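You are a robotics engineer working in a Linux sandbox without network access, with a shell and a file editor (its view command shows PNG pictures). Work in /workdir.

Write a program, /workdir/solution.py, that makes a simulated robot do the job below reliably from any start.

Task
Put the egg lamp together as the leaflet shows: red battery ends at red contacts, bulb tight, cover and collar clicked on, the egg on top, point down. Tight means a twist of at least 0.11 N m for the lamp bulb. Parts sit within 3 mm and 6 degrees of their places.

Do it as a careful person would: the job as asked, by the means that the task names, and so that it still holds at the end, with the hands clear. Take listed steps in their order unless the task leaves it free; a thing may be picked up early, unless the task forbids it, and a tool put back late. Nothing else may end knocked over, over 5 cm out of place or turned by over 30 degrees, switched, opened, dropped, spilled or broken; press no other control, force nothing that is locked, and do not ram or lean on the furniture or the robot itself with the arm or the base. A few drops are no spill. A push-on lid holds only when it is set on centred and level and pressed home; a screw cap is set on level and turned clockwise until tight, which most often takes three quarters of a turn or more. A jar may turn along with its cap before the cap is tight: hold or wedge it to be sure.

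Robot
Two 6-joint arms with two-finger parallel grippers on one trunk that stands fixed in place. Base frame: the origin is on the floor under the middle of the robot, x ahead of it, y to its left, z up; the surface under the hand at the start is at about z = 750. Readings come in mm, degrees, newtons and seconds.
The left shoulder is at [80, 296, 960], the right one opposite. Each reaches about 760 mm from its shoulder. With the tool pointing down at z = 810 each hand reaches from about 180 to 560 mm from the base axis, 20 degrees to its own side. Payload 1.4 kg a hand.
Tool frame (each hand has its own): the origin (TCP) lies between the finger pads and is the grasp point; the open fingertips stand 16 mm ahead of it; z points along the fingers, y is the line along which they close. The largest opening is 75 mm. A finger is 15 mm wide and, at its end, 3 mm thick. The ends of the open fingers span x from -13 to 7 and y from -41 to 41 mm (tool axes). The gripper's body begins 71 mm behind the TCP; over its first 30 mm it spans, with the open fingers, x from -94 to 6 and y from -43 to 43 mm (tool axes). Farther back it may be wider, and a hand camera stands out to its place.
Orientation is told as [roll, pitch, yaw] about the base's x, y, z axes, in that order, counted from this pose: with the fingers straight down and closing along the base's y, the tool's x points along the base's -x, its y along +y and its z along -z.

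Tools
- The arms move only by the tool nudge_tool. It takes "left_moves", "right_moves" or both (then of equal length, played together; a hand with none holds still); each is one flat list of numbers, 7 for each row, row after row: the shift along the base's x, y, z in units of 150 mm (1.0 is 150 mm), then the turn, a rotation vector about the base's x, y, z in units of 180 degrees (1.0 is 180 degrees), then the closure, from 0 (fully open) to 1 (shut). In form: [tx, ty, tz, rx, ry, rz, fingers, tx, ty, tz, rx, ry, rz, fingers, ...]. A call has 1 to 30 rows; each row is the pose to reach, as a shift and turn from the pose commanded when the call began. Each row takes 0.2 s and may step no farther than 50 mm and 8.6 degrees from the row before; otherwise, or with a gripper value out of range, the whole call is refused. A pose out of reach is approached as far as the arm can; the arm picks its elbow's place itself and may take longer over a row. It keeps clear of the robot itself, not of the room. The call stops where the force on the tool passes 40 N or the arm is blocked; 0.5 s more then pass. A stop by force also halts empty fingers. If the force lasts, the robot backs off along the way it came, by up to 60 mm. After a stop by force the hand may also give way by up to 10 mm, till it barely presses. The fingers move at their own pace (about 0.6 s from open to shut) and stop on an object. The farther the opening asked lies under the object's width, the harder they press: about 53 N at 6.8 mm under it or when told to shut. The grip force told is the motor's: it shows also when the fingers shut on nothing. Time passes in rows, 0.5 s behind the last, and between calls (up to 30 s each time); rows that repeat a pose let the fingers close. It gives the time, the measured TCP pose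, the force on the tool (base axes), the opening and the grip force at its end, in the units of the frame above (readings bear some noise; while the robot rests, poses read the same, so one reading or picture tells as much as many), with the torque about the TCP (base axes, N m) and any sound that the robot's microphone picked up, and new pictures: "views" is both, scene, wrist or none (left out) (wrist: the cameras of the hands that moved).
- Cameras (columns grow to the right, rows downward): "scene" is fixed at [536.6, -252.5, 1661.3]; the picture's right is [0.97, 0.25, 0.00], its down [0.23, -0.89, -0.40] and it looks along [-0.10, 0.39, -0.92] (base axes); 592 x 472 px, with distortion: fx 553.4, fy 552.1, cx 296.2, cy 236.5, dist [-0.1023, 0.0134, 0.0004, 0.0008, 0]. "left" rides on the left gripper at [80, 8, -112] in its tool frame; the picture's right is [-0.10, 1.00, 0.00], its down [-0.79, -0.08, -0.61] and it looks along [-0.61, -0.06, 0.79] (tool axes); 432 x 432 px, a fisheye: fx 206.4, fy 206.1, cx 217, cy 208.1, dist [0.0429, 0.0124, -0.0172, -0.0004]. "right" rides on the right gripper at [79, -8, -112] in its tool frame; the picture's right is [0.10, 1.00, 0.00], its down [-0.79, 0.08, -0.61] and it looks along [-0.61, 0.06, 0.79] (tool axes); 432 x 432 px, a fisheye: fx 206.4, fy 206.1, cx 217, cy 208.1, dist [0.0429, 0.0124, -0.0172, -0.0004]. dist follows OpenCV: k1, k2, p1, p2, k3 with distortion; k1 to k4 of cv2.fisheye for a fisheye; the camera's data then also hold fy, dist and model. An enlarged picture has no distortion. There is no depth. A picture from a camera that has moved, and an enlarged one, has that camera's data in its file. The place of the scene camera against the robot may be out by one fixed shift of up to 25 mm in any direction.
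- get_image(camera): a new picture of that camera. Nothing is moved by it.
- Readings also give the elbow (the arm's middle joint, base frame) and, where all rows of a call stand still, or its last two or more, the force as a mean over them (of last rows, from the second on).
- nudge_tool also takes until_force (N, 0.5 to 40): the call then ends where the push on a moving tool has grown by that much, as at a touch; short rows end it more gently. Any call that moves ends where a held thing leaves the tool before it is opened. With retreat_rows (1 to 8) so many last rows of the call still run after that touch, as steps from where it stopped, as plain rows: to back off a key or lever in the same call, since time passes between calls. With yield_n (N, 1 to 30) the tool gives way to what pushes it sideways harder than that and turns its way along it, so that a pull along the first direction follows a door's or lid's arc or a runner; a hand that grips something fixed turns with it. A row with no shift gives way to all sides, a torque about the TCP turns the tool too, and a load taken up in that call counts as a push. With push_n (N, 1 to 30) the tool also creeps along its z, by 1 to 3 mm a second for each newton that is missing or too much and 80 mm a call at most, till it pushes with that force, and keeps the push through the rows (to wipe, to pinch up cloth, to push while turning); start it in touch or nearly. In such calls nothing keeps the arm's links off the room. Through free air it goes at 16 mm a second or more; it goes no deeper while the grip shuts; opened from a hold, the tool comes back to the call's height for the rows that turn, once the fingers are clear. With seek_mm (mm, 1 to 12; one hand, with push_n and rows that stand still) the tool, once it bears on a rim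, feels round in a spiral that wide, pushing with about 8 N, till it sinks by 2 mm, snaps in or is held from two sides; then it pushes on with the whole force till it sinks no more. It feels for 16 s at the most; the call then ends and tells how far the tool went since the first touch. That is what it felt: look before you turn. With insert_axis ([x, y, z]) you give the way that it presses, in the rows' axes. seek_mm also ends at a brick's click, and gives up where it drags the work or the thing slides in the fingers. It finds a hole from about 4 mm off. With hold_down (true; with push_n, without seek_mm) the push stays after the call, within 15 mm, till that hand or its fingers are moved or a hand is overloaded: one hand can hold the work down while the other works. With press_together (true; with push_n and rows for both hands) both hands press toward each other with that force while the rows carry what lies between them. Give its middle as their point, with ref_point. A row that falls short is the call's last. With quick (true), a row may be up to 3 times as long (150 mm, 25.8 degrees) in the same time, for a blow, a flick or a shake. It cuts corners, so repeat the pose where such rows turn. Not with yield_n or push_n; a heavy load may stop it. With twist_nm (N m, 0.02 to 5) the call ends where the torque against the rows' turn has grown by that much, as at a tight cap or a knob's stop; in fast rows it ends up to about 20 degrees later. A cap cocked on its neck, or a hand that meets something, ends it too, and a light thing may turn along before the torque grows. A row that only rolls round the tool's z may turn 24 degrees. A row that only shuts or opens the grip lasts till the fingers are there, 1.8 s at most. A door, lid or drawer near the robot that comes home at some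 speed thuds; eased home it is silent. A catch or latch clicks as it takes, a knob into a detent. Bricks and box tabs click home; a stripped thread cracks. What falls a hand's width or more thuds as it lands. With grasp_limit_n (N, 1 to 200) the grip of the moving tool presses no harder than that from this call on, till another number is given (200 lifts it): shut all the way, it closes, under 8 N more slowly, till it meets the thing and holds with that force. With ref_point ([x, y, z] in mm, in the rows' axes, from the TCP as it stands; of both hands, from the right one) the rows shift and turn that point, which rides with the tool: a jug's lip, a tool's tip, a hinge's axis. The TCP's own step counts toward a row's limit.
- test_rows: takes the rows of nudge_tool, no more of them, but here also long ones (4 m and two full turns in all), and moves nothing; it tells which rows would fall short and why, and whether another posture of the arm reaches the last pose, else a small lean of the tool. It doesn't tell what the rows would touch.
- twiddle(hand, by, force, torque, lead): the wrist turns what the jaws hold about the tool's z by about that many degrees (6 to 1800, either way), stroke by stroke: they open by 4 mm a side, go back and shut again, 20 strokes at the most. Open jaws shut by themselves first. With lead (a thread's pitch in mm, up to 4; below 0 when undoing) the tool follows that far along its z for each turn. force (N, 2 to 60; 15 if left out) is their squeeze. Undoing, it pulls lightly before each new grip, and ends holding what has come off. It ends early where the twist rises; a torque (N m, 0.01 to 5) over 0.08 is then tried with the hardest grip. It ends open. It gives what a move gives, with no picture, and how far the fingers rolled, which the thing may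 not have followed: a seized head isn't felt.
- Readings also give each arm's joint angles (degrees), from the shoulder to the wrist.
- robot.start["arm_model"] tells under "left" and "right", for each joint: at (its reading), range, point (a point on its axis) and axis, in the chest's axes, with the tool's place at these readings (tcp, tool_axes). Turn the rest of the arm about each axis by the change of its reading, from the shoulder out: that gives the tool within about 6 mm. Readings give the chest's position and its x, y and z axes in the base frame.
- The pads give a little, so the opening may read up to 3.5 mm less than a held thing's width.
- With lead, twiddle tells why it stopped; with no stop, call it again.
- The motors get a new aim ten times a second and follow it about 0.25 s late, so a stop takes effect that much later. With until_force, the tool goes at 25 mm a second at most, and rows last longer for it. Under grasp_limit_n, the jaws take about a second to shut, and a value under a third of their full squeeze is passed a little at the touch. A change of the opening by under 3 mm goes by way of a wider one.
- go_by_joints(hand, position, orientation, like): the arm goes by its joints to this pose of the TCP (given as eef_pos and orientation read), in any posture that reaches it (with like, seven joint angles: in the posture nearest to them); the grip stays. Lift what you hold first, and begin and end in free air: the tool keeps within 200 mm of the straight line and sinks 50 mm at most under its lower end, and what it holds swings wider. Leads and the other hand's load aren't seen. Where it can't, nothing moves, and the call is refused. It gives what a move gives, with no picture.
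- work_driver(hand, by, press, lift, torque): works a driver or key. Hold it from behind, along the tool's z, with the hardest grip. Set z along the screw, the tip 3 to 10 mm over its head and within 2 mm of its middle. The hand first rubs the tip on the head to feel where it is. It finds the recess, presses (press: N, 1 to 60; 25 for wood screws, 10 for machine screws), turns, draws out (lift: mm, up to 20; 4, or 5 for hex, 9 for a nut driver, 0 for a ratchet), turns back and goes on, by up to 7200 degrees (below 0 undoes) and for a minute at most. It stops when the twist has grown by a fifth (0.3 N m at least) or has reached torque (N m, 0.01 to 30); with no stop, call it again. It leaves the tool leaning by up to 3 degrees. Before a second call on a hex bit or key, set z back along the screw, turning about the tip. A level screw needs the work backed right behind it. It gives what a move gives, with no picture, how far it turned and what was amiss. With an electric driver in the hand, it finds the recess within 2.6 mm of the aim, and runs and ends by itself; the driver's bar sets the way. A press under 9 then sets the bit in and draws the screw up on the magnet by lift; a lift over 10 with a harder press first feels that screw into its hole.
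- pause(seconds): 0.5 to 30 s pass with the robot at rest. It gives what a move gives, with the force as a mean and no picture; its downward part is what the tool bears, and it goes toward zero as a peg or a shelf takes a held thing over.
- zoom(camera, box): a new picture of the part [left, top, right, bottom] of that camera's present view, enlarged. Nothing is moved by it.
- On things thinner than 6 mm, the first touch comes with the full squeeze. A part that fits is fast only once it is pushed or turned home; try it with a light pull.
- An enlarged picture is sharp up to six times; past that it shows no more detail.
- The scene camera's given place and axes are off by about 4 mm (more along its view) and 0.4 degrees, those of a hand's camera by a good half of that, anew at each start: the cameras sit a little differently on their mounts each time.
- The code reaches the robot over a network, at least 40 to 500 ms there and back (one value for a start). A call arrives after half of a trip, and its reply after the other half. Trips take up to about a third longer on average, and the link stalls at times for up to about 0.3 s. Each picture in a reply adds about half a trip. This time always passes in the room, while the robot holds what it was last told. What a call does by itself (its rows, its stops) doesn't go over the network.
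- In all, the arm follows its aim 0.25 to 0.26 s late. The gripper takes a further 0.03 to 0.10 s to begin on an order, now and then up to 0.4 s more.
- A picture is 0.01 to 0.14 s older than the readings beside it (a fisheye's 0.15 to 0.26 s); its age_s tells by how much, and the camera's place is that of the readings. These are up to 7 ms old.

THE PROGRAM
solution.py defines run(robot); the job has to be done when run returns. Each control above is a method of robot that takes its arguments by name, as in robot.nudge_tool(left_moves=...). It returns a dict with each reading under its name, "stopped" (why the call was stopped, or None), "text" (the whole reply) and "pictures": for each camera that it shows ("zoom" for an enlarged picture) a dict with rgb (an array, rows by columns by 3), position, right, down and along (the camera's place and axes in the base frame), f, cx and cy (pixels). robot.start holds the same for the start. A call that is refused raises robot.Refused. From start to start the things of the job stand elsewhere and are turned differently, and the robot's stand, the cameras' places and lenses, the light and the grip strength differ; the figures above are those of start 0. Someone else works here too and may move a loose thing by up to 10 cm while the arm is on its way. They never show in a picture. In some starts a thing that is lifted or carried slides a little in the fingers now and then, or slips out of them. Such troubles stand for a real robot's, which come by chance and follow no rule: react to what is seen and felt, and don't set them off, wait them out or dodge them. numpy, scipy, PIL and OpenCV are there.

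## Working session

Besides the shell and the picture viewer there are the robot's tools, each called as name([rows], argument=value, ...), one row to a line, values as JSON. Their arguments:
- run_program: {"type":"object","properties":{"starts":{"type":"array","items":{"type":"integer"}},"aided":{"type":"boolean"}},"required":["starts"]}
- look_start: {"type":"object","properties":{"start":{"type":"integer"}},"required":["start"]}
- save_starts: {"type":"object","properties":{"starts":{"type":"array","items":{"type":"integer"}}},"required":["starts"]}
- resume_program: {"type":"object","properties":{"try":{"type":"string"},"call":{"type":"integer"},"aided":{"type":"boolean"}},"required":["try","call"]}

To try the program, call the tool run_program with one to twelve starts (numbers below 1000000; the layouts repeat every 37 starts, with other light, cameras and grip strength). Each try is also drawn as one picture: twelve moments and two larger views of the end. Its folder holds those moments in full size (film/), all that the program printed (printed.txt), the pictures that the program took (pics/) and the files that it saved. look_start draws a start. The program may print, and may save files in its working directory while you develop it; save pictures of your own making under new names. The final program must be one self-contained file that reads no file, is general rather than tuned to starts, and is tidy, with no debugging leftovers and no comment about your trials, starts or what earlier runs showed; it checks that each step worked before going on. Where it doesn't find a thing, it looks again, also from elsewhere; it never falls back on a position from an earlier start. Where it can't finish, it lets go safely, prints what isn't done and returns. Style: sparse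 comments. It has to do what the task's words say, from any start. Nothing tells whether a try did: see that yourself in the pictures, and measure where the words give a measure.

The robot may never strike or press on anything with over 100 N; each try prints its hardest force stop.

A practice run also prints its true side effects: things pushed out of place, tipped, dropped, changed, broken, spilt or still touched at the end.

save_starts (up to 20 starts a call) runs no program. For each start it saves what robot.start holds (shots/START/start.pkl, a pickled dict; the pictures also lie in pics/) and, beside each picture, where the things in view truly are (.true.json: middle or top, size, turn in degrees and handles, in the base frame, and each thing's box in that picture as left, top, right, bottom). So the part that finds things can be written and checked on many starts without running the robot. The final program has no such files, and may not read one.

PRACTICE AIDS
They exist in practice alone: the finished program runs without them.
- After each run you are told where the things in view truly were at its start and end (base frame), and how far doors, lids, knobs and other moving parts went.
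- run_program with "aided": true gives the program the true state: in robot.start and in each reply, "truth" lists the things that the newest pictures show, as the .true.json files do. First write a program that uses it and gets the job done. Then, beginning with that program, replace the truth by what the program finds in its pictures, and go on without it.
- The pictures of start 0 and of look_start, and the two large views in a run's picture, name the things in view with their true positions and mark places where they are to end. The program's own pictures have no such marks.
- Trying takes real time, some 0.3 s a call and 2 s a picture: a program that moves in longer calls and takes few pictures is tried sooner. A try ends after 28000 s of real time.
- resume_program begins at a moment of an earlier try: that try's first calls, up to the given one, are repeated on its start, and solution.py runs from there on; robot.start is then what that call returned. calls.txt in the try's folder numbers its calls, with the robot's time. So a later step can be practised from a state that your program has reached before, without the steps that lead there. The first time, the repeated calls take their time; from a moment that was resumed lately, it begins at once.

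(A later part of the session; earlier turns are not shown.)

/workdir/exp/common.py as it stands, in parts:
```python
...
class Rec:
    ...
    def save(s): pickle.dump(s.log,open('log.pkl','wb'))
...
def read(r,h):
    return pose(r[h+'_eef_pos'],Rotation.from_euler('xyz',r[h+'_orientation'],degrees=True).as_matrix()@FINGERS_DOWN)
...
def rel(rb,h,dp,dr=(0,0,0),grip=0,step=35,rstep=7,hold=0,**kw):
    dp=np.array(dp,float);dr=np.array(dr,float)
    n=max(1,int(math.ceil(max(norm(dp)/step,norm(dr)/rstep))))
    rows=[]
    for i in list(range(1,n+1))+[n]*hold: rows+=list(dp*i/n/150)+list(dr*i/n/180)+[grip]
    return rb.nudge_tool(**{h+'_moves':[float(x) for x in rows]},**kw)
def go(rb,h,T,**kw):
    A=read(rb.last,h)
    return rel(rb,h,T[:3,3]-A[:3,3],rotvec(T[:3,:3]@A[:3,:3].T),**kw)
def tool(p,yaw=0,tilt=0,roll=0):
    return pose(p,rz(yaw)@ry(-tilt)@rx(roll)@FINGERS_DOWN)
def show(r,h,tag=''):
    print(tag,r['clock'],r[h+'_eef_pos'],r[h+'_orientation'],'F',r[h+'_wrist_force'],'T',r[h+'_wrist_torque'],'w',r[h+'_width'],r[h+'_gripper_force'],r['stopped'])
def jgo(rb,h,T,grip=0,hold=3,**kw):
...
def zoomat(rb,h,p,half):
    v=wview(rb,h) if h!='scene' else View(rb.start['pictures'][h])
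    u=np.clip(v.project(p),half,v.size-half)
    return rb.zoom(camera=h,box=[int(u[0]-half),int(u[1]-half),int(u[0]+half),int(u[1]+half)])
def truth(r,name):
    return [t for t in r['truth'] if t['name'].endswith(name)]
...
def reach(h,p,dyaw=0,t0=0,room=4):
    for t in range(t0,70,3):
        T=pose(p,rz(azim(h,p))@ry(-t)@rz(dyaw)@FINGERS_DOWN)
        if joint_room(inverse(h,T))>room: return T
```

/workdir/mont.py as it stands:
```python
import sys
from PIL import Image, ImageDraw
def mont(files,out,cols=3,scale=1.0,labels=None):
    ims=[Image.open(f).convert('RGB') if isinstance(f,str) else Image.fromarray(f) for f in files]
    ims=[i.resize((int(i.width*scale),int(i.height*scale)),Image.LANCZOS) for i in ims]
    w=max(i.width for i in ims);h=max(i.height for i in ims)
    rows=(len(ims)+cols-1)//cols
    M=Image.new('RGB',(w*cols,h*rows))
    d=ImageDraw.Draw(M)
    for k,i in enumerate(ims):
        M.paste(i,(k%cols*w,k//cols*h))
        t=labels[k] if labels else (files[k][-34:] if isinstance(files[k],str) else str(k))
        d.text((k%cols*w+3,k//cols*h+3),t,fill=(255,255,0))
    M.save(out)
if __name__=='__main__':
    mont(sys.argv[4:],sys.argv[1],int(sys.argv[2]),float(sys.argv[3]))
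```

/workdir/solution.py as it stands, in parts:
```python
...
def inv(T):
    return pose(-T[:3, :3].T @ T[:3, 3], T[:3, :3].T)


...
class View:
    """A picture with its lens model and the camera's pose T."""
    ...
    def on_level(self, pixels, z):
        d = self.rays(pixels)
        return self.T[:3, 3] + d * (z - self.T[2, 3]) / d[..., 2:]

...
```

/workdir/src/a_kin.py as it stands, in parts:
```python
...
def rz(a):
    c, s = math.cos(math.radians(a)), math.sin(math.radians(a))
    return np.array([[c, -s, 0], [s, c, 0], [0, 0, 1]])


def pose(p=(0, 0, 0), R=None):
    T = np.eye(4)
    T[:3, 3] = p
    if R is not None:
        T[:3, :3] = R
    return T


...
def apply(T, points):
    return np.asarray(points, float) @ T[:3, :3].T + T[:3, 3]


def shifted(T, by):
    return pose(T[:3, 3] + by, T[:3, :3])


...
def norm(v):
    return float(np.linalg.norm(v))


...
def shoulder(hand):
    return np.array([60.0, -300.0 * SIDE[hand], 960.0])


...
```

```bash
cd /workdir; ls runs; d=$(ls -d runs/* | tail -1); cat $d/printed.txt | cut -c1-330; ls $d/pics | grep png
```

```text
001_start0
003_start3
004_start0
005_start0
005_start13
005_start14
005_start3
cover 5.2 [400.0, 260.1, 874.6] [0.1, 0.4, -6.7] F [-1.1, -0.4, -0.1] T [0.0, -0.01, 0.03] w 75.0 0.0 None
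2.5219528675079346 2.2217190265655518 1.53019380569458
chimney 9.0 [541.1, 168.5, 872.0] [-0.1, -8.9, -15.3] F [1.8, -1.1, 0.8] T [-0.02, 0.03, 0.03] w 75.0 0.1 None
3.337547540664673 1.6561579704284668 1.2505321502685547
lens 12.7 [393.1, 138.5, 856.8] [-0.1, -0.2, -26.3] F [0.2, 0.9, -0.5] T [0.01, -0.01, 0.0] w 75.0 0.1 None
3.5037457942962646 1.8070120811462402 1.1949937343597412
collar 16.0 [463.8, 81.1, 863.3] [0.1, -0.5, -28.4] F [0.3, 0.0, 0.5] T [-0.01, 0.0, -0.03] w 75.0 0.0 None
2.262284755706787 1.350229024887085 1.2288250923156738
battery 19.7 [332.6, 188.9, 861.8] [0.2, 0.5, -22.2] F [1.5, -1.0, -0.4] T [0.01, 0.03, -0.01] w 75.0 0.1 None
2.7273967266082764 1.7703125476837158 1.231330394744873
bulb 27.6 [269.7, 52.4, 848.2] [0.6, -0.2, 59.7] F [-0.3, -0.4, 0.3] T [0.0, 0.01, 0.0] w 74.9 0.0 None
6.314836263656616 2.251063346862793 1.4039361476898193
duck egg 31.2 [353.0, -96.3, 830.5] [-0.4, 0.4, 34.7] F [1.4, 1.4, -0.5] T [-0.01, 0.0, 0.0] w 74.9 0.0 None
3.9365227222442627 1.5304453372955322 1.2506887912750244
base 35.4 [601.9, -62.6, 859.3] [0.1, -29.7, 23.5] F [4.2, 2.0, -0.5] T [0.01, 0.05, -0.01] w 74.9 0.0 None
4.430994510650635 2.0211594104766846 1.3288602828979492
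{'position': array([ 490.8, -119. ,  916.5]), 'right': array([-0.48,  0.88, -0.05]), 'down': array([0.32, 0.22, 0.92]), 'along': array([ 0.82,  0.42, -0.39]), 'f': 500.4, 'cx': 206.8, 'cy': 180.9, 'age_s': 0.178} 2.42 times; it has an f, cx and cy of its own
{'position': array([ 490.8, -119. ,  916.6]), 'right': array([-0.48,  0.88, -0.05]), 'down': array([0.32, 0.22, 0.92]), 'along': array([ 0.82,  0.42, -0.39]), 'f': 100.7, 'cx': 215.8, 'cy': 215.8, 'age_s': 0.173}
base 40.6 [614.3, -57.4, 845.0] [22.3, -8.8, -47.9] F [2.2, -0.1, 0.0] T [-0.03, 0.0, -0.03] w 74.9 0.1 None
base 46.6 [614.5, -55.7, 848.0] [-23.0, -8.6, 95.1] F [-1.7, -1.6, -0.2] T [0.05, -0.03, -0.01] w 74.9 0.1 None
80.00098752975464
000_left.png
000_right.png
000_scene.png
004_left.png
005_zoom.png
007_left.png
008_zoom.png
011_left.png
012_zoom.png
014_left.png
015_zoom.png
018_left.png
019_zoom.png
023_right.png
024_zoom.png
026_right.png
027_zoom.png
030_right.png
031_zoom.png
032_zoom.png
033_zoom.png
034_right.png
036_zoom.png
037_right.png
039_zoom.png
```

```bash
cd /workdir; ls -l --time-style=full-iso runs/005_start*/{log.pkl,film.png,pics/000_left.png} | awk '{print $7,$9}'; python3 mont.py tmp/a.png 4 1 runs/005_start0/pics/*zoom.png;  python3 mont.py tmp/b.png 4 1 $(ls runs/005_start0/pics/*{left,right}.png | grep -v 000_)
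```

```text
00:00:00.000000000 runs/005_start0/film.png
13:32:00.826254435 runs/005_start0/log.pkl
00:00:00.000000000 runs/005_start0/pics/000_left.png
00:00:00.000000000 runs/005_start13/film.png
13:31:49.866410984 runs/005_start13/log.pkl
00:00:00.000000000 runs/005_start13/pics/000_left.png
00:00:00.000000000 runs/005_start14/film.png
13:32:21.676203644 runs/005_start14/log.pkl
00:00:00.000000000 runs/005_start14/pics/000_left.png
00:00:00.000000000 runs/005_start3/film.png
13:32:05.844647293 runs/005_start3/log.pkl
00:00:00.000000000 runs/005_start3/pics/000_left.png
```

View /workdir/tmp/a.png

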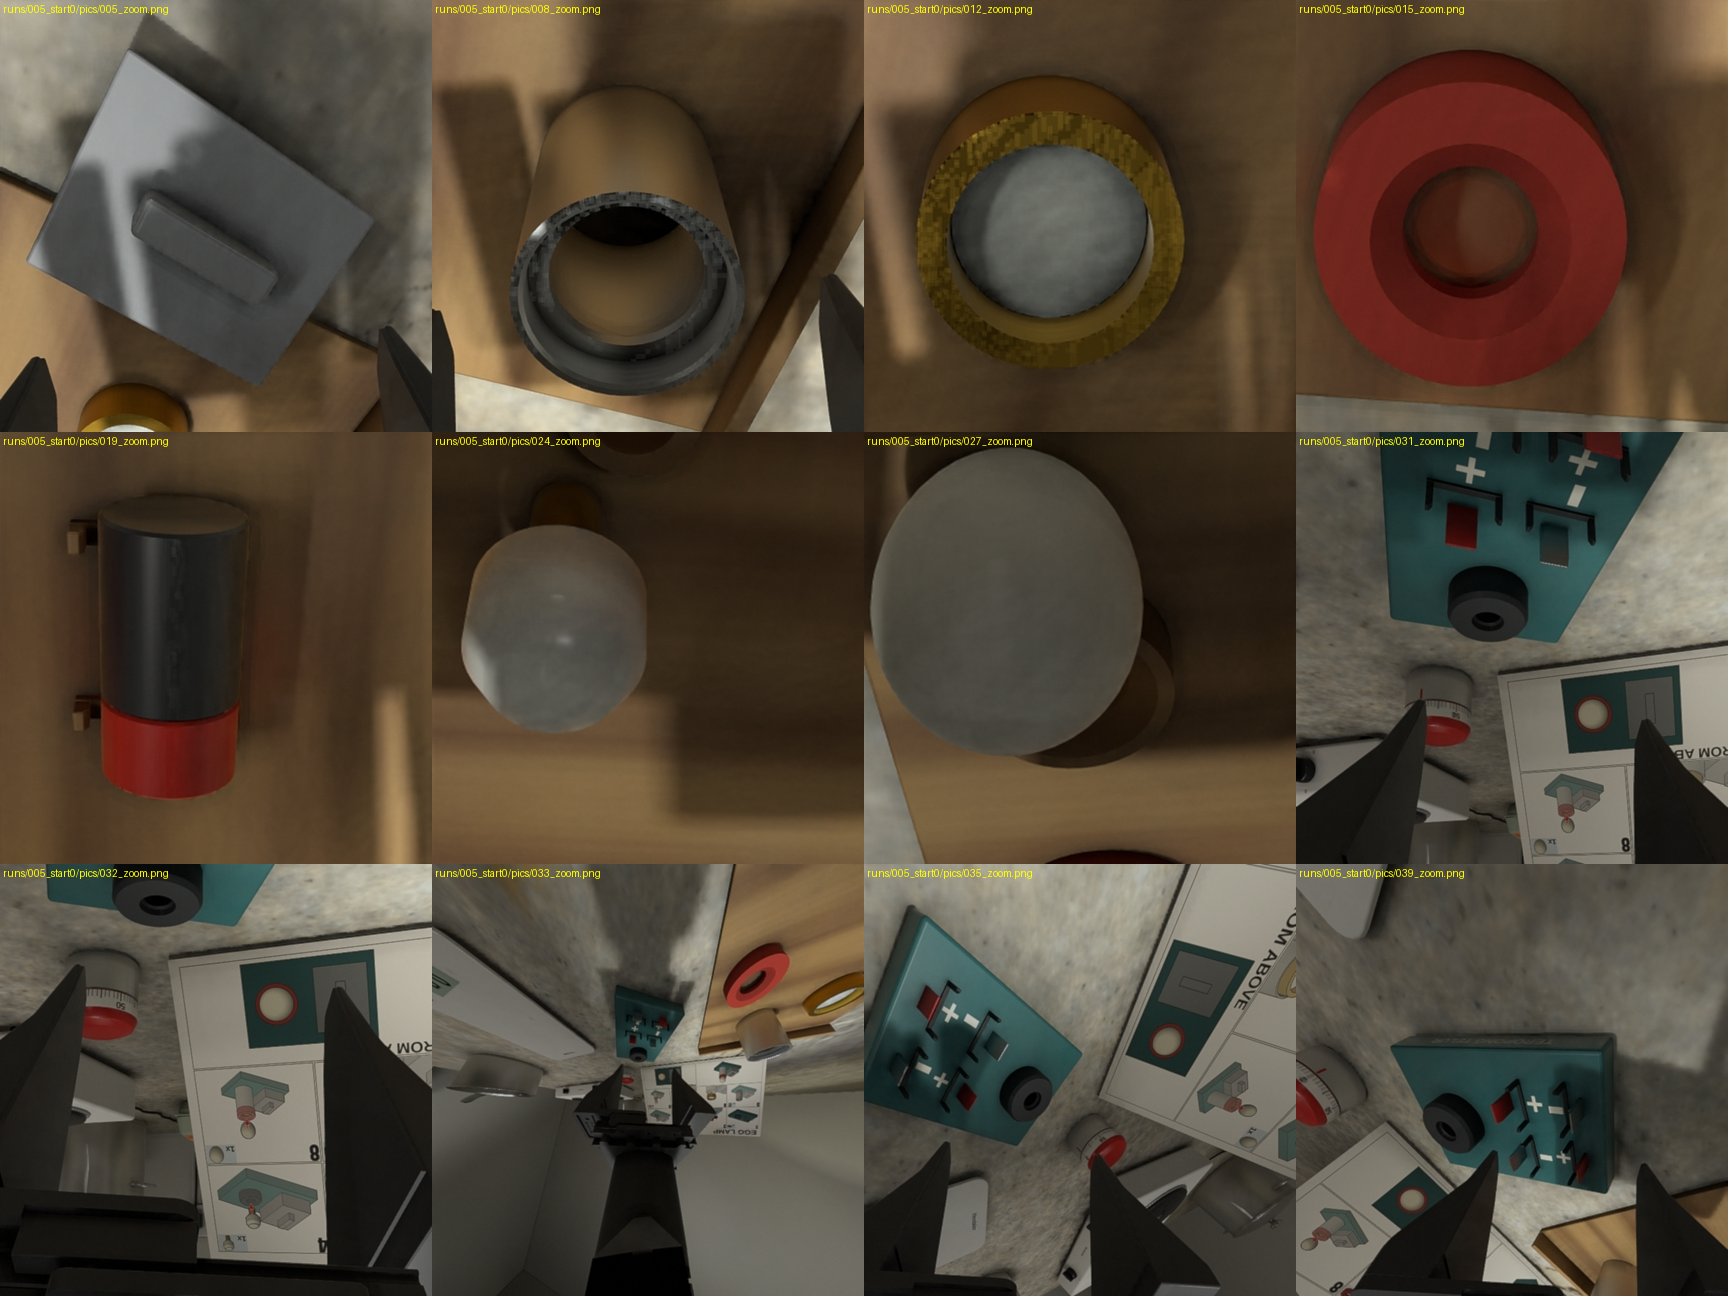

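View /workdir/tmp/b.png

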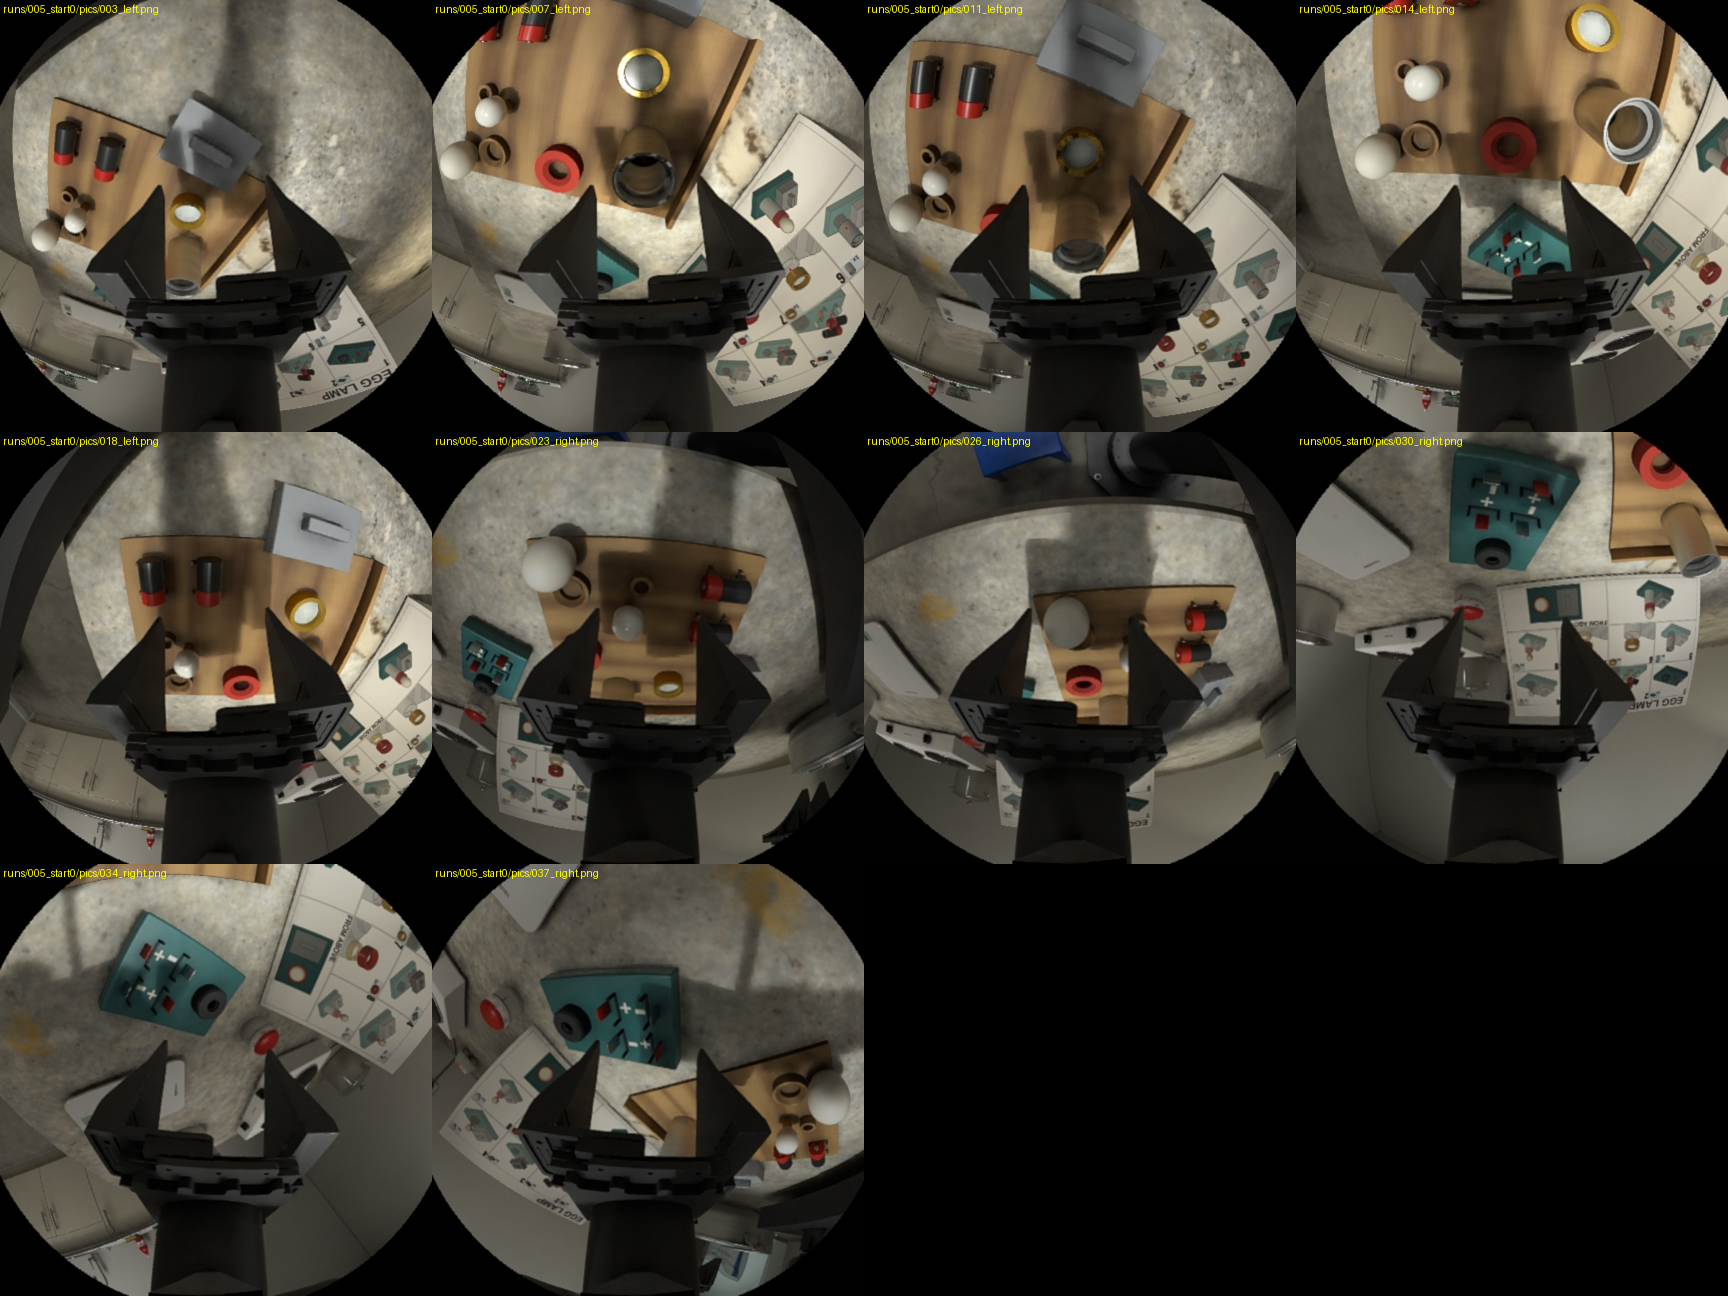

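```bash
cd /workdir; cat >> exp/common.py <<'E'
import builtins
_lf=open('out.txt','w')
def print(*a): builtins.print(*a,file=_lf,flush=True)
E
cat > exp/e3.py <<'E'
def run(robot):
    rb=Rec(robot);st=robot.start;h='right'
    b=truth(st,'base')[0];B=pose(b['centre'][:2]+[750],rz(b['yaw']))
    jgo(rb,'left',tool([230,430,980],30),hold=0)
    boss=apply(B,[42,0,41])
    def tb(r): print([ (t['centre'],t['yaw'],t['tilt']) for t in truth(r,'base')])
    if norm((boss-shoulder(h))[:2])<640:
        T=reach(h,boss+[0,0,60]);d=T[:3,2]
        G=pose(boss-d*9,T[:3,:3])
        r=jgo(rb,h,shifted(G,[0,0,50]),hold=4);show(r,h)
        r=go(rb,h,G,step=8,hold=3,views='both',until_force=8);show(r,h)
        r=rel(rb,h,[0,0,0],grip=1,hold=5,views='wrist');show(r,h,'grip');tb(r)
        zoomat(rb,'scene',boss-d*70,70)
        r=rb.pause(seconds=1);show(r,h,'p')
        r=rel(rb,h,[0,0,20],grip=1,step=4,hold=5,views='wrist');show(r,h,'lift');tb(r)
        r=rb.pause(seconds=2);show(r,h,'p')
        r=rel(rb,h,[0,0,-18],grip=1,step=4,hold=2);show(r,h,'down')
        for i in range(3):
            r=rel(rb,h,[-30,-30,0],[0,0,-12],grip=1,step=8);show(r,h,'drag')
        r=rel(rb,h,[0,0,0],grip=0,hold=4)
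        r=rel(rb,h,[0,0,60],grip=0,hold=3,views='both');tb(r)
    else:
        c=[apply(B,[x,y,33]) for x in(-76,0,76) for y in(-48,0,48) if x or y]
        p=min(c,key=lambda p:norm(p-shoulder(h)))
        T=reach(h,p+[0,0,60]);d=T[:3,2]
        G=pose(p-d*16,T[:3,:3])
        r=jgo(rb,h,shifted(G,[0,0,30]),hold=4,grip=1,views='wrist');show(r,h)
        r=rel(rb,h,[0,0,-45],grip=1,step=3,until_force=6,views='both');show(r,h,'touch');print(G[:3,3]);tb(r)
        zoomat(rb,'scene',p-d*70,70)
        for i,f in enumerate((5,10,15,20)):
            r=rel(rb,h,[-20,-16,0],grip=1,step=4,push_n=f,insert_axis=[0,0,-1],views='wrist');show(r,h,'drag');tb(r)
        print(r['text'])
        r=rel(rb,h,[0,0,60],grip=1,hold=3,views='both');tb(r)
    rb.save()
E
cat src/a_kin.py src/b_cam.py exp/common.py exp/e3.py > solution.py
```

```text
(no output)
```

run_program(starts=[0,3,12], aided=true)

```text
start 0: the program ran to its end; ended at 20 s after 9 calls; force stops 0; side effects: none; picture: runs/006_start0/film.png
truly, at the start (base frame, mm): egg lamp base middle [619.0, -14.0, 774.0], turned 12.0 degrees; battery middle [261.0, 97.0, 774.0], turned -43.0 degrees; battery middle [302.0, 141.0, 774.0], turned -43.0 degrees; lamp chimney middle [482.0, 169.0, 797.0], turned 32.0 degrees; lens middle [406.0, 205.0, 769.0], turned -117.0 degrees; white duck egg middle [365.0, -34.0, 789.0], turned 70.0 degrees; battery cover middle [325.0, 260.0, 781.0], turned -49.0 degrees; lamp bulb middle [355.0, 58.0, 784.0], turned 56.0 degrees; rubber collar middle [455.0, 70.0, 769.0], turned -43.0 degrees; lamp parts board middle [400.0, 128.0, 765.0], turned -43.0 degrees; egg lamp leaflet middle [723.0, 276.0, 883.0], turned -48.0 degrees
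truly, at the end (base frame, mm): egg lamp base middle [565.0, -86.0, 774.0], turned 1.0 degrees; battery middle [261.0, 97.0, 774.0], turned -43.0 degrees; battery middle [302.0, 141.0, 774.0], turned -43.0 degrees; lamp chimney middle [482.0, 169.0, 797.0], turned 32.0 degrees; lens middle [406.0, 205.0, 769.0], turned -117.0 degrees; white duck egg middle [365.0, -34.0, 789.0], turned 70.0 degrees; battery cover middle [325.0, 260.0, 781.0], turned -49.0 degrees; lamp bulb middle [355.0, 58.0, 784.0], turned 56.0 degrees; rubber collar middle [455.0, 70.0, 769.0], turned -43.0 degrees; kitchen scale middle [707.0, -240.0, 759.0], turned -45.0 degrees; lamp parts board middle [400.0, 128.0, 765.0], turned -43.0 degrees; kitchen scale tare button middle [685.0, -340.0, 769.0], slid to -0.0 (shut 0.0, open 2.0); timer dial middle [834.0, 14.0, 798.0], turned to 0.0 degrees (shut 0.0, open 355.0); kitchen timer middle [834.0, 14.0, 767.0], turned -45.0 degrees; wide aluminium pot middle [116.0, 804.0, 838.0], turned -45.0 degrees
truly, parts that move: timer dial turns from 0 (shut) to 355 (open) degrees: 0 at the start, 0 to 0 on the way, 0 at the end; kitchen scale tare button slides from 0 (shut) to 2 (open) mm: -0 at the start, -0 to -0 on the way, -0 at the end

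start 3: the program ran to its end; ended at 31 s after 14 calls; force stops 0; side effects: none; picture: runs/006_start3/film.png
truly, at the start (base frame, mm): egg lamp base middle [658.0, -38.0, 774.0], turned -144.0 degrees; battery middle [282.0, 160.0, 774.0], turned -58.0 degrees; battery middle [333.0, 191.0, 774.0], turned -58.0 degrees; lamp chimney middle [553.0, 169.0, 797.0], turned 127.0 degrees; lens middle [392.0, 135.0, 769.0], turned -22.0 degrees; white duck egg middle [387.0, -72.0, 772.0], turned 67.0 degrees; battery cover middle [400.0, 258.0, 784.0], turned -81.0 degrees; lamp bulb middle [289.0, 87.0, 784.0], turned 103.0 degrees; rubber collar middle [462.0, 83.0, 769.0], turned -58.0 degrees; lamp parts board middle [424.0, 154.0, 765.0], turned -58.0 degrees; egg lamp leaflet middle [722.0, 320.0, 883.0], turned -45.0 degrees
truly, at the end (base frame, mm): egg lamp base middle [658.0, -38.0, 774.0], turned -144.0 degrees; battery middle [282.0, 160.0, 774.0], turned -58.0 degrees; battery middle [333.0, 191.0, 774.0], turned -58.0 degrees; lamp chimney middle [553.0, 169.0, 797.0], turned 127.0 degrees; lens middle [392.0, 135.0, 769.0], turned -22.0 degrees; white duck egg middle [387.0, -72.0, 772.0], turned 67.0 degrees; battery cover middle [400.0, 258.0, 784.0], turned -81.0 degrees; lamp bulb middle [289.0, 87.0, 784.0], turned 103.0 degrees; rubber collar middle [462.0, 83.0, 769.0], turned -58.0 degrees; kitchen scale middle [743.0, -205.0, 759.0], turned -45.0 degrees; lamp parts board middle [424.0, 154.0, 765.0], turned -58.0 degrees; timer dial middle [870.0, 50.0, 798.0], turned to 0.0 degrees (shut 0.0, open 355.0); kitchen timer middle [870.0, 50.0, 767.0], turned -45.0 degrees; wide aluminium pot middle [151.0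, 840.0, 838.0], turned -45.0 degrees
truly, parts that move: timer dial turns from 0 (shut) to 355 (open) degrees: 0 at the start, 0 to 0 on the way, 0 at the end; kitchen scale tare button slides from 0 (shut) to 2 (open) mm: -0 at the start, -0 to -0 on the way, -0 at the end

start 12: the program ran to its end; ended at 22 s after 9 calls; force stops 0; side effects: none; picture: runs/006_start12/film.png
truly, at the start (base frame, mm): egg lamp base middle [708.0, -8.0, 774.0], turned 34.0 degrees; battery middle [356.0, 108.0, 774.0], turned -45.0 degrees; battery middle [398.0, 150.0, 774.0], turned -45.0 degrees; lamp chimney middle [583.0, 147.0, 797.0], turned -50.0 degrees; lens middle [484.0, 117.0, 769.0], turned -45.0 degrees; white duck egg middle [525.0, 1.0, 789.0], turned -124.0 degrees; battery cover middle [346.0, 309.0, 776.0], turned 124.0 degrees; lamp bulb middle [438.0, 67.0, 784.0], turned -10.0 degrees; rubber collar middle [548.0, 74.0, 769.0], turned -45.0 degrees; lamp parts board middle [495.0, 134.0, 765.0], turned -45.0 degrees
truly, at the end (base frame, mm): egg lamp base middle [708.0, -8.0, 774.0], turned 34.0 degrees; battery middle [356.0, 108.0, 774.0], turned -45.0 degrees; battery middle [398.0, 150.0, 774.0], turned -45.0 degrees; lamp chimney middle [583.0, 147.0, 797.0], turned -50.0 degrees; lens middle [484.0, 117.0, 769.0], turned -45.0 degrees; white duck egg middle [525.0, 1.0, 789.0], turned -124.0 degrees; battery cover middle [346.0, 309.0, 776.0], turned 124.0 degrees; lamp bulb middle [438.0, 67.0, 784.0], turned -10.0 degrees; rubber collar middle [548.0, 74.0, 769.0], turned -45.0 degrees; lamp parts board middle [495.0, 134.0, 765.0], turned -45.0 degrees; kitchen scale middle [813.0, -205.0, 759.0],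 turned -45.0 degrees; boiled egg middle [236.0, 725.0, 851.0], turned -171.0 degrees; boiled egg middle [190.0, 727.0, 860.0], turned -56.0 degrees; boiled egg middle [290.0, 742.0, 847.0], turned 60.0 degrees; kitchen scale tare button middle [791.0, -305.0, 769.0], slid to -0.0 (shut 0.0, open 2.0); boiled egg middle [217.0, 763.0, 857.0], turned -151.0 degrees
truly, parts that move: timer dial turns from 0 (shut) to 355 (open) degrees: 0 at the start, 0 to 0 on the way, 0 at the end; kitchen scale tare button slides from 0 (shut) to 2 (open) mm: -0 at the start, -0 to -0 on the way, -0 at the end
```

```bash
cd /workdir; for d in runs/006*; do echo $d; grep -v '^left\|^chest' $d/out.txt | cut -c1-260; ls $d/pics | grep png | xargs; done
```

```text
runs/006_start0
 4.9 [550.3, -76.8, 829.4] [0.0, -17.7, 23.9] F [1.6, 0.8, 0.4] T [-0.02, 0.03, -0.03] w 0.2 37.2 None
touch 8.9 [550.5, -77.7, 791.7] [0.4, -18.0, 23.9] F [-2.4, 0.3, 0.7] T [-0.01, 0.0, -0.04] w 0.2 37.5 stopped in row 15 (right hand): the force on the tool changed by as much as was asked; the commanded pose now lies on the row's line, as far along as the too
[550.13 -78.79 798.22]
[([572.0, -82.0, 774.0], -1.0, 0)]
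drag 11.5 [544.1, -81.6, 784.5] [1.9, -21.9, 23.7] F [3.2, 4.2, 2.3] T [-0.01, -0.01, -0.01] w 0.2 37.5 None
[([572.0, -82.0, 774.0], -1.0, 0)]
drag 13.7 [540.5, -84.4, 779.5] [3.3, -26.8, 23.5] F [3.9, 6.5, 5.5] T [0.02, -0.1, -0.01] w 0.2 38.1 None
[([572.0, -82.0, 774.0], -1.0, 0)]
drag 15.9 [537.7, -87.2, 774.2] [5.1, -31.8, 23.1] F [4.6, 10.3, 8.7] T [0.07, -0.13, 0.02] w 0.2 37.7 None
[([572.0, -82.0, 774.0], 0.0, 0)]
drag 18.1 [532.8, -91.7, 768.0] [6.8, -36.2, 22.8] F [3.6, 7.7, 17.1] T [0.19, -0.2, 0.08] w 0.2 37.3 None
[([572.0, -83.0, 774.0], 0.0, 0)]
clock: 18.1
right_eef_pos: [532.8, -91.7, 768.0]
right_orientation: [6.8, -36.2, 22.8]
right_wrist_force: [3.6, 7.7, 17.1]
right_wrist_torque: [0.19, -0.2, 0.08]
right_width: 0.2
right_gripper_force: 37.3
right_joint angles: [21.4, 46.5, 0.0, 95.0, 2.4, 82.4, -1.1]
right_elbow: [257.0, -223.1, 1138.9]
right joints allow a turn about the tool's z of: [120.0, -120.0]
[([565.0, -86.0, 774.0], 1.0, 0)]
000_left.png 000_right.png 000_scene.png 002_right.png 003_right.png 003_scene.png 004_zoom.png 005_right.png 006_right.png 007_right.png 009_right.png 010_right.png 010_scene.png
runs/006_start12
 5.3 [609.9, -14.0, 827.1] [0.2, -35.9, 26.8] F [-1.7, -0.9, -0.1] T [0.01, -0.03, -0.01] w 0.0 38.7 None
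touch 9.1 [610.4, -15.3, 793.3] [0.1, -36.2, 26.9] F [-1.4, -1.5, 0.8] T [-0.03, 0.0, 0.0] w 0.0 38.5 stopped in row 14 (right hand): the force on the tool changed by as much as was asked; the commanded pose now lies on the row's line, as far along as the tool
[609.8  -15.03 795.94]
[([708.0, -8.0, 774.0], 34.0, 0)]
drag 12.2 [593.0, -29.1, 780.5] [0.2, -36.7, 26.9] F [2.9, 2.5, -1.2] T [0.05, -0.02, -0.02] w 0.0 38.3 None
[([708.0, -8.0, 774.0], 34.0, 0)]
drag 14.6 [579.2, -40.1, 762.9] [0.5, -38.8, 26.8] F [-0.8, 0.2, 7.3] T [0.02, -0.03, -0.05] w 0.0 38.7 None
[([708.0, -8.0, 774.0], 34.0, 0)]
drag 16.9 [576.6, -43.0, 759.7] [1.9, -44.5, 26.4] F [0.6, 3.6, 9.1] T [0.03, -0.08, -0.02] w 0.0 38.7 None
[([708.0, -8.0, 774.0], 34.0, 0)]
drag 19.3 [573.4, -46.0, 755.0] [3.1, -50.2, 26.2] F [4.3, 5.7, 10.6] T [0.1, -0.15, -0.01] w 0.0 38.2 None
[([708.0, -8.0, 774.0], 34.0, 0)]
clock: 19.3
right_eef_pos: [573.4, -46.0, 755.0]
right_orientation: [3.1, -50.2, 26.2]
right_wrist_force: [4.3, 5.7, 10.6]
right_wrist_torque: [0.1, -0.15, -0.01]
right_width: 0.0
right_gripper_force: 38.2
right_joint angles: [25.3, 53.9, 0.0, 93.2, -17.2, 86.2, -0.6]
right_elbow: [270.1, -200.5, 1117.7]
right joints allow a turn about the tool's z of: [120.0, -120.0]
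[([708.0, -8.0, 774.0], 34.0, 0)]
000_left.png 000_right.png 000_scene.png 002_right.png 004_right.png 004_scene.png 005_zoom.png 006_right.png 007_right.png 009_right.png 010_right.png 011_right.png 011_scene.png
runs/006_start3
 5.0 [617.2, -65.6, 850.8] [0.0, -32.7, 22.7] F [2.3, 0.7, -0.1] T [0.0, 0.04, 0.0] w 74.9 0.1 None
 8.4 [621.3, -64.0, 798.3] [0.0, -33.1, 22.7] F [-0.8, 0.2, 0.2] T [0.01, 0.06, 0.0] w 74.9 0.2 None
grip 11.1 [623.1, -60.0, 799.4] [1.2, -34.2, 22.6] F [0.3, 0.5, 2.2] T [0.01, 0.01, 0.0] w 0.1 39.4 None
[([658.0, -38.0, 774.0], -144.0, 0)]
p 13.3 [623.1, -60.0, 799.4] [1.2, -34.2, 22.6] F [-0.3, 1.1, 2.8] T [0.02, -0.03, 0.01] w 0.1 39.3 None
lift 16.1 [621.1, -62.4, 812.8] [0.8, -33.3, 22.6] F [1.3, 0.1, -1.3] T [0.01, 0.01, 0.04] w 0.1 39.1 None
[([658.0, -38.0, 774.0], -144.0, 0)]
p 18.9 [621.3, -62.4, 813.3] [0.8, -33.4, 22.6] F [1.0, 0.8, -0.7] T [0.02, -0.01, -0.01] w 0.1 39.4 None
down 21.0 [621.1, -63.3, 800.4] [0.6, -33.2, 22.6] F [0.1, 0.1, 0.2] T [0.05, 0.0, -0.02] w 0.1 39.6 None
drag 23.1 [593.2, -92.9, 795.7] [0.2, -33.5, 11.1] F [-1.0, -1.3, -0.4] T [0.0, -0.03, 0.0] w 0.1 39.3 None
drag 25.1 [559.7, -123.3, 795.4] [0.1, -33.0, -0.6] F [1.3, 1.2, 0.1] T [0.02, 0.0, 0.01] w 0.1 39.3 None
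drag 27.1 [532.8, -153.1, 797.4] [0.3, -33.1, -12.8] F [2.3, 0.7, -0.3] T [0.0, -0.01, 0.0] w 0.1 39.8 None
[([658.0, -38.0, 774.0], -144.0, 0)]
000_left.png 000_right.png 000_scene.png 003_right.png 003_scene.png 004_right.png 005_zoom.png 007_right.png 017_right.png 017_scene.png
```

```bash
cd /workdir; python3 mont.py tmp/a.png 3 0.9 runs/006_start0/pics/{002_right,003_right,004_zoom}.png runs/006_start3/pics/{003_right,004_right,005_zoom}.png runs/006_start12/pics/{002_right,004_right,005_zoom}.png; grep touch runs/006_start0/out.txt
```

```text
touch 8.9 [550.5, -77.7, 791.7] [0.4, -18.0, 23.9] F [-2.4, 0.3, 0.7] T [-0.01, 0.0, -0.04] w 0.2 37.5 stopped in row 15 (right hand): the force on the tool changed by as much as was asked; the commanded pose now lies on the row's line, as far along as the tool got
```

View /workdir/tmp/a.png

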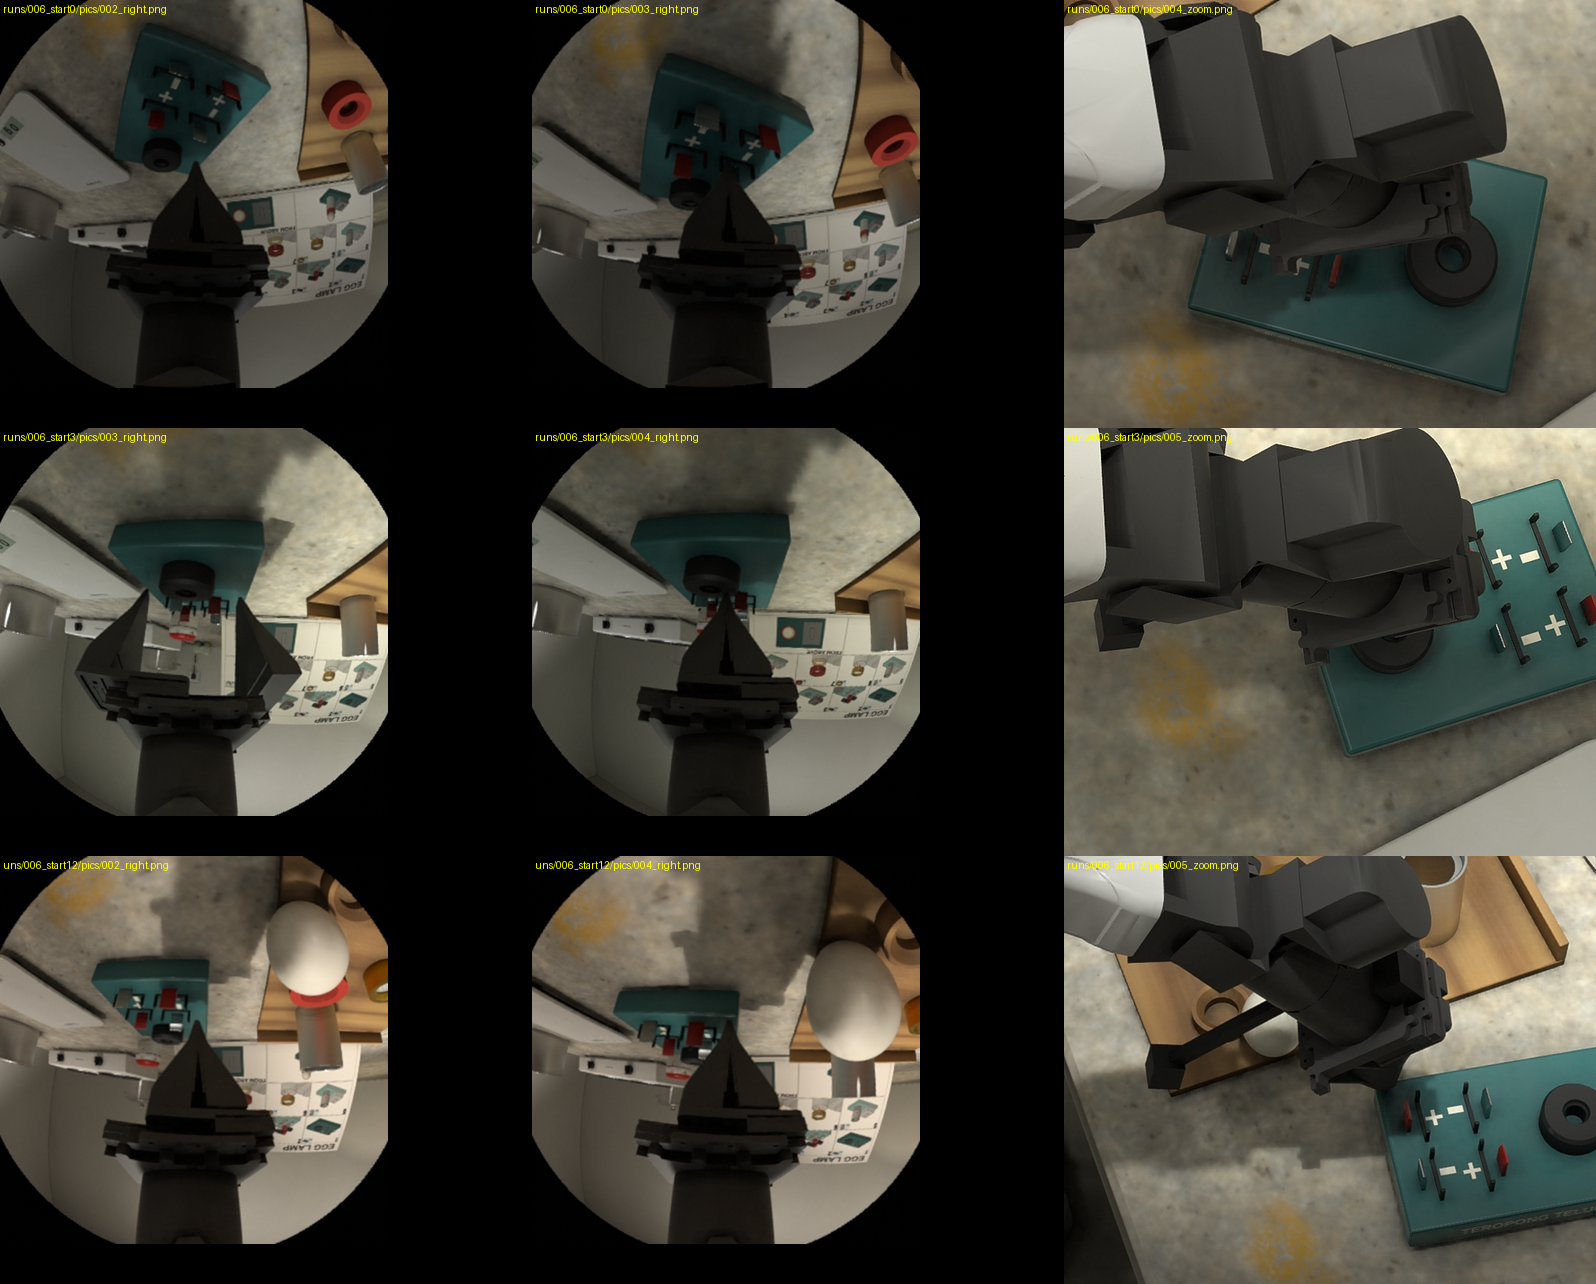

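```bash
cd /workdir
cat > dev.py <<'E'
import glob,json,pickle,os,sys,time
from PIL import Image
for f in sorted(glob.glob('/workdir/src/*.py')): exec(compile(open(f).read(),f,'exec'))
from mont import mont
np.set_printoptions(precision=2,suppress=True,linewidth=200)
def load(f):
    d=json.load(open(f[:-4]+'.json'));d['rgb']=np.array(Image.open(f).convert('RGB'));return View(d)
def truths(s):
    seen={}
    for c in('scene','left','right'):
        for t in json.load(open(f'/workdir/shots/{s}/pics/000_{c}.true.json'))['things']: seen[(t['name'],tuple(t['centre']))]=t
    return list(seen.values())
def tr(s,name): return [t for t in truths(s) if t['name'].endswith(name)]
def bright(im,g=0.6):
    im=im/max(1,np.percentile(im,99.5));return (np.clip(im,0,1)**g*255).astype(np.uint8)
def grid(im,k=2,step=20,box=None):
    x0,y0=(0,0) if box is None else box[:2]
    if box is not None: im=im[box[1]:box[3],box[0]:box[2]]
    im=cv2.resize(bright(im),None,fx=k,fy=k,interpolation=cv2.INTER_CUBIC)
    for x in range(-(x0%step),im.shape[1]//k,step):
        cv2.putText(im,str(x+x0),(x*k,26),0,0.35,(0,255,255))
        for y in range(-(y0%step),im.shape[0]//k,step): cv2.circle(im,(x*k+k//2,y*k+k//2),1,(0,255,255),-1)
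    for y in range(-(y0%step),im.shape[0]//k,step): cv2.putText(im,str(y+y0),(0,y*k),0,0.35,(0,255,255))
    return im
E
cat > g1.py <<'E'
from dev import *
v=load('runs/001_start0/pics/008_zoom.png')
px=np.array([[630,533],[1127,548],[1148,887],[624,868]])-[592,476]
for z in(775,780,785): 
    P=v.on_level(px,z);print(z,P.mean(0),np.linalg.norm(P-np.roll(P,1,0),axis=1))
P=v.on_level(px,780);c=P.mean(0);d=P[1]-P[0]+P[2]-P[3];B=pose(c,rz(math.degrees(math.atan2(d[1],d[0]))))
def L(p,z):return apply(inv(B),v.on_level(np.array(p)-[592,476],z))[...,:2]
print('plus',L([[731,631],[780,763],[714,631],[749,631],[727,614],[735,614]],780));print('minus',L([[763,616],[795,632],[715,744],[747,760]],780))
for z in(795,799):print('boss',L([[1020,692],[953,692],[1088,692],[992,692],[1048,692]],z),'contact',L([[674,596],[672,640],[849,601],[849,643],[673,729],[672,770],[851,734],[851,776]],z),'post',L([[707,577],[706,667],[810,580],[811,671],[707,707],[706,800]],z))
mont([grid(load(f).rgb) for f in ['runs/005_start0/pics/031_zoom.png',sorted(glob.glob('runs/005_start13/pics/*zoom.png'))[-1]]],'tmp/a.png',2)
E
python3 g1.py | tr -d '\n' | tr -s ' '
```

```text
775 [606.88 -11.26 775. ] [113.87 170.08 114.63 170.44]780 [606.49 -12.62 780. ] [113.23 169.12 113.98 169.48]785 [606.09 -13.98 785. ] [112.58 168.16 113.34 168.52]plus [[-50.08 23.46] [-33.97 -20.63] [-55.79 23.27] [-44.04 23.66] [-51.42 29.29] [-48.73 29.38]]minus [[-39.31 29.01] [-28.59 23.84] [-55.38 -15.04] [-44.83 -20. ]]boss [[43.26 2.02] [21.34 1.28] [65.5 2.77] [34.1 1.71] [52.42 2.33]] contact [[-70.17 30.62] [-70.71 15.62] [-12.12 30.86] [-12.38 16.57] [-70.14 -14.05] [-70.36 -27.47] [-12.27 -13.75] [-12.52 -27.47]] post [[-59.24 37.52] [-59.48 6.91] [-24.97 37.64] [-25.02 6.73] [-59.11 -6.41] [-59.33 -36.81]]boss [[42.51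 0.99] [20.69 0.26] [64.65 1.74] [33.39 0.69] [51.62 1.3 ]] contact [[-70.4 29.46] [-70.94 14.54] [-12.62 29.71] [-12.87 15.48] [-70.37 -15. ] [-70.58 -28.36] [-12.77 -14.69] [-13.02 -28.36]] post [[-59.52 36.33] [-59.75 5.86] [-25.41 36.45] [-25.45 5.68] [-59.38 -7.4 ] [-59.61 -37.65]]
```

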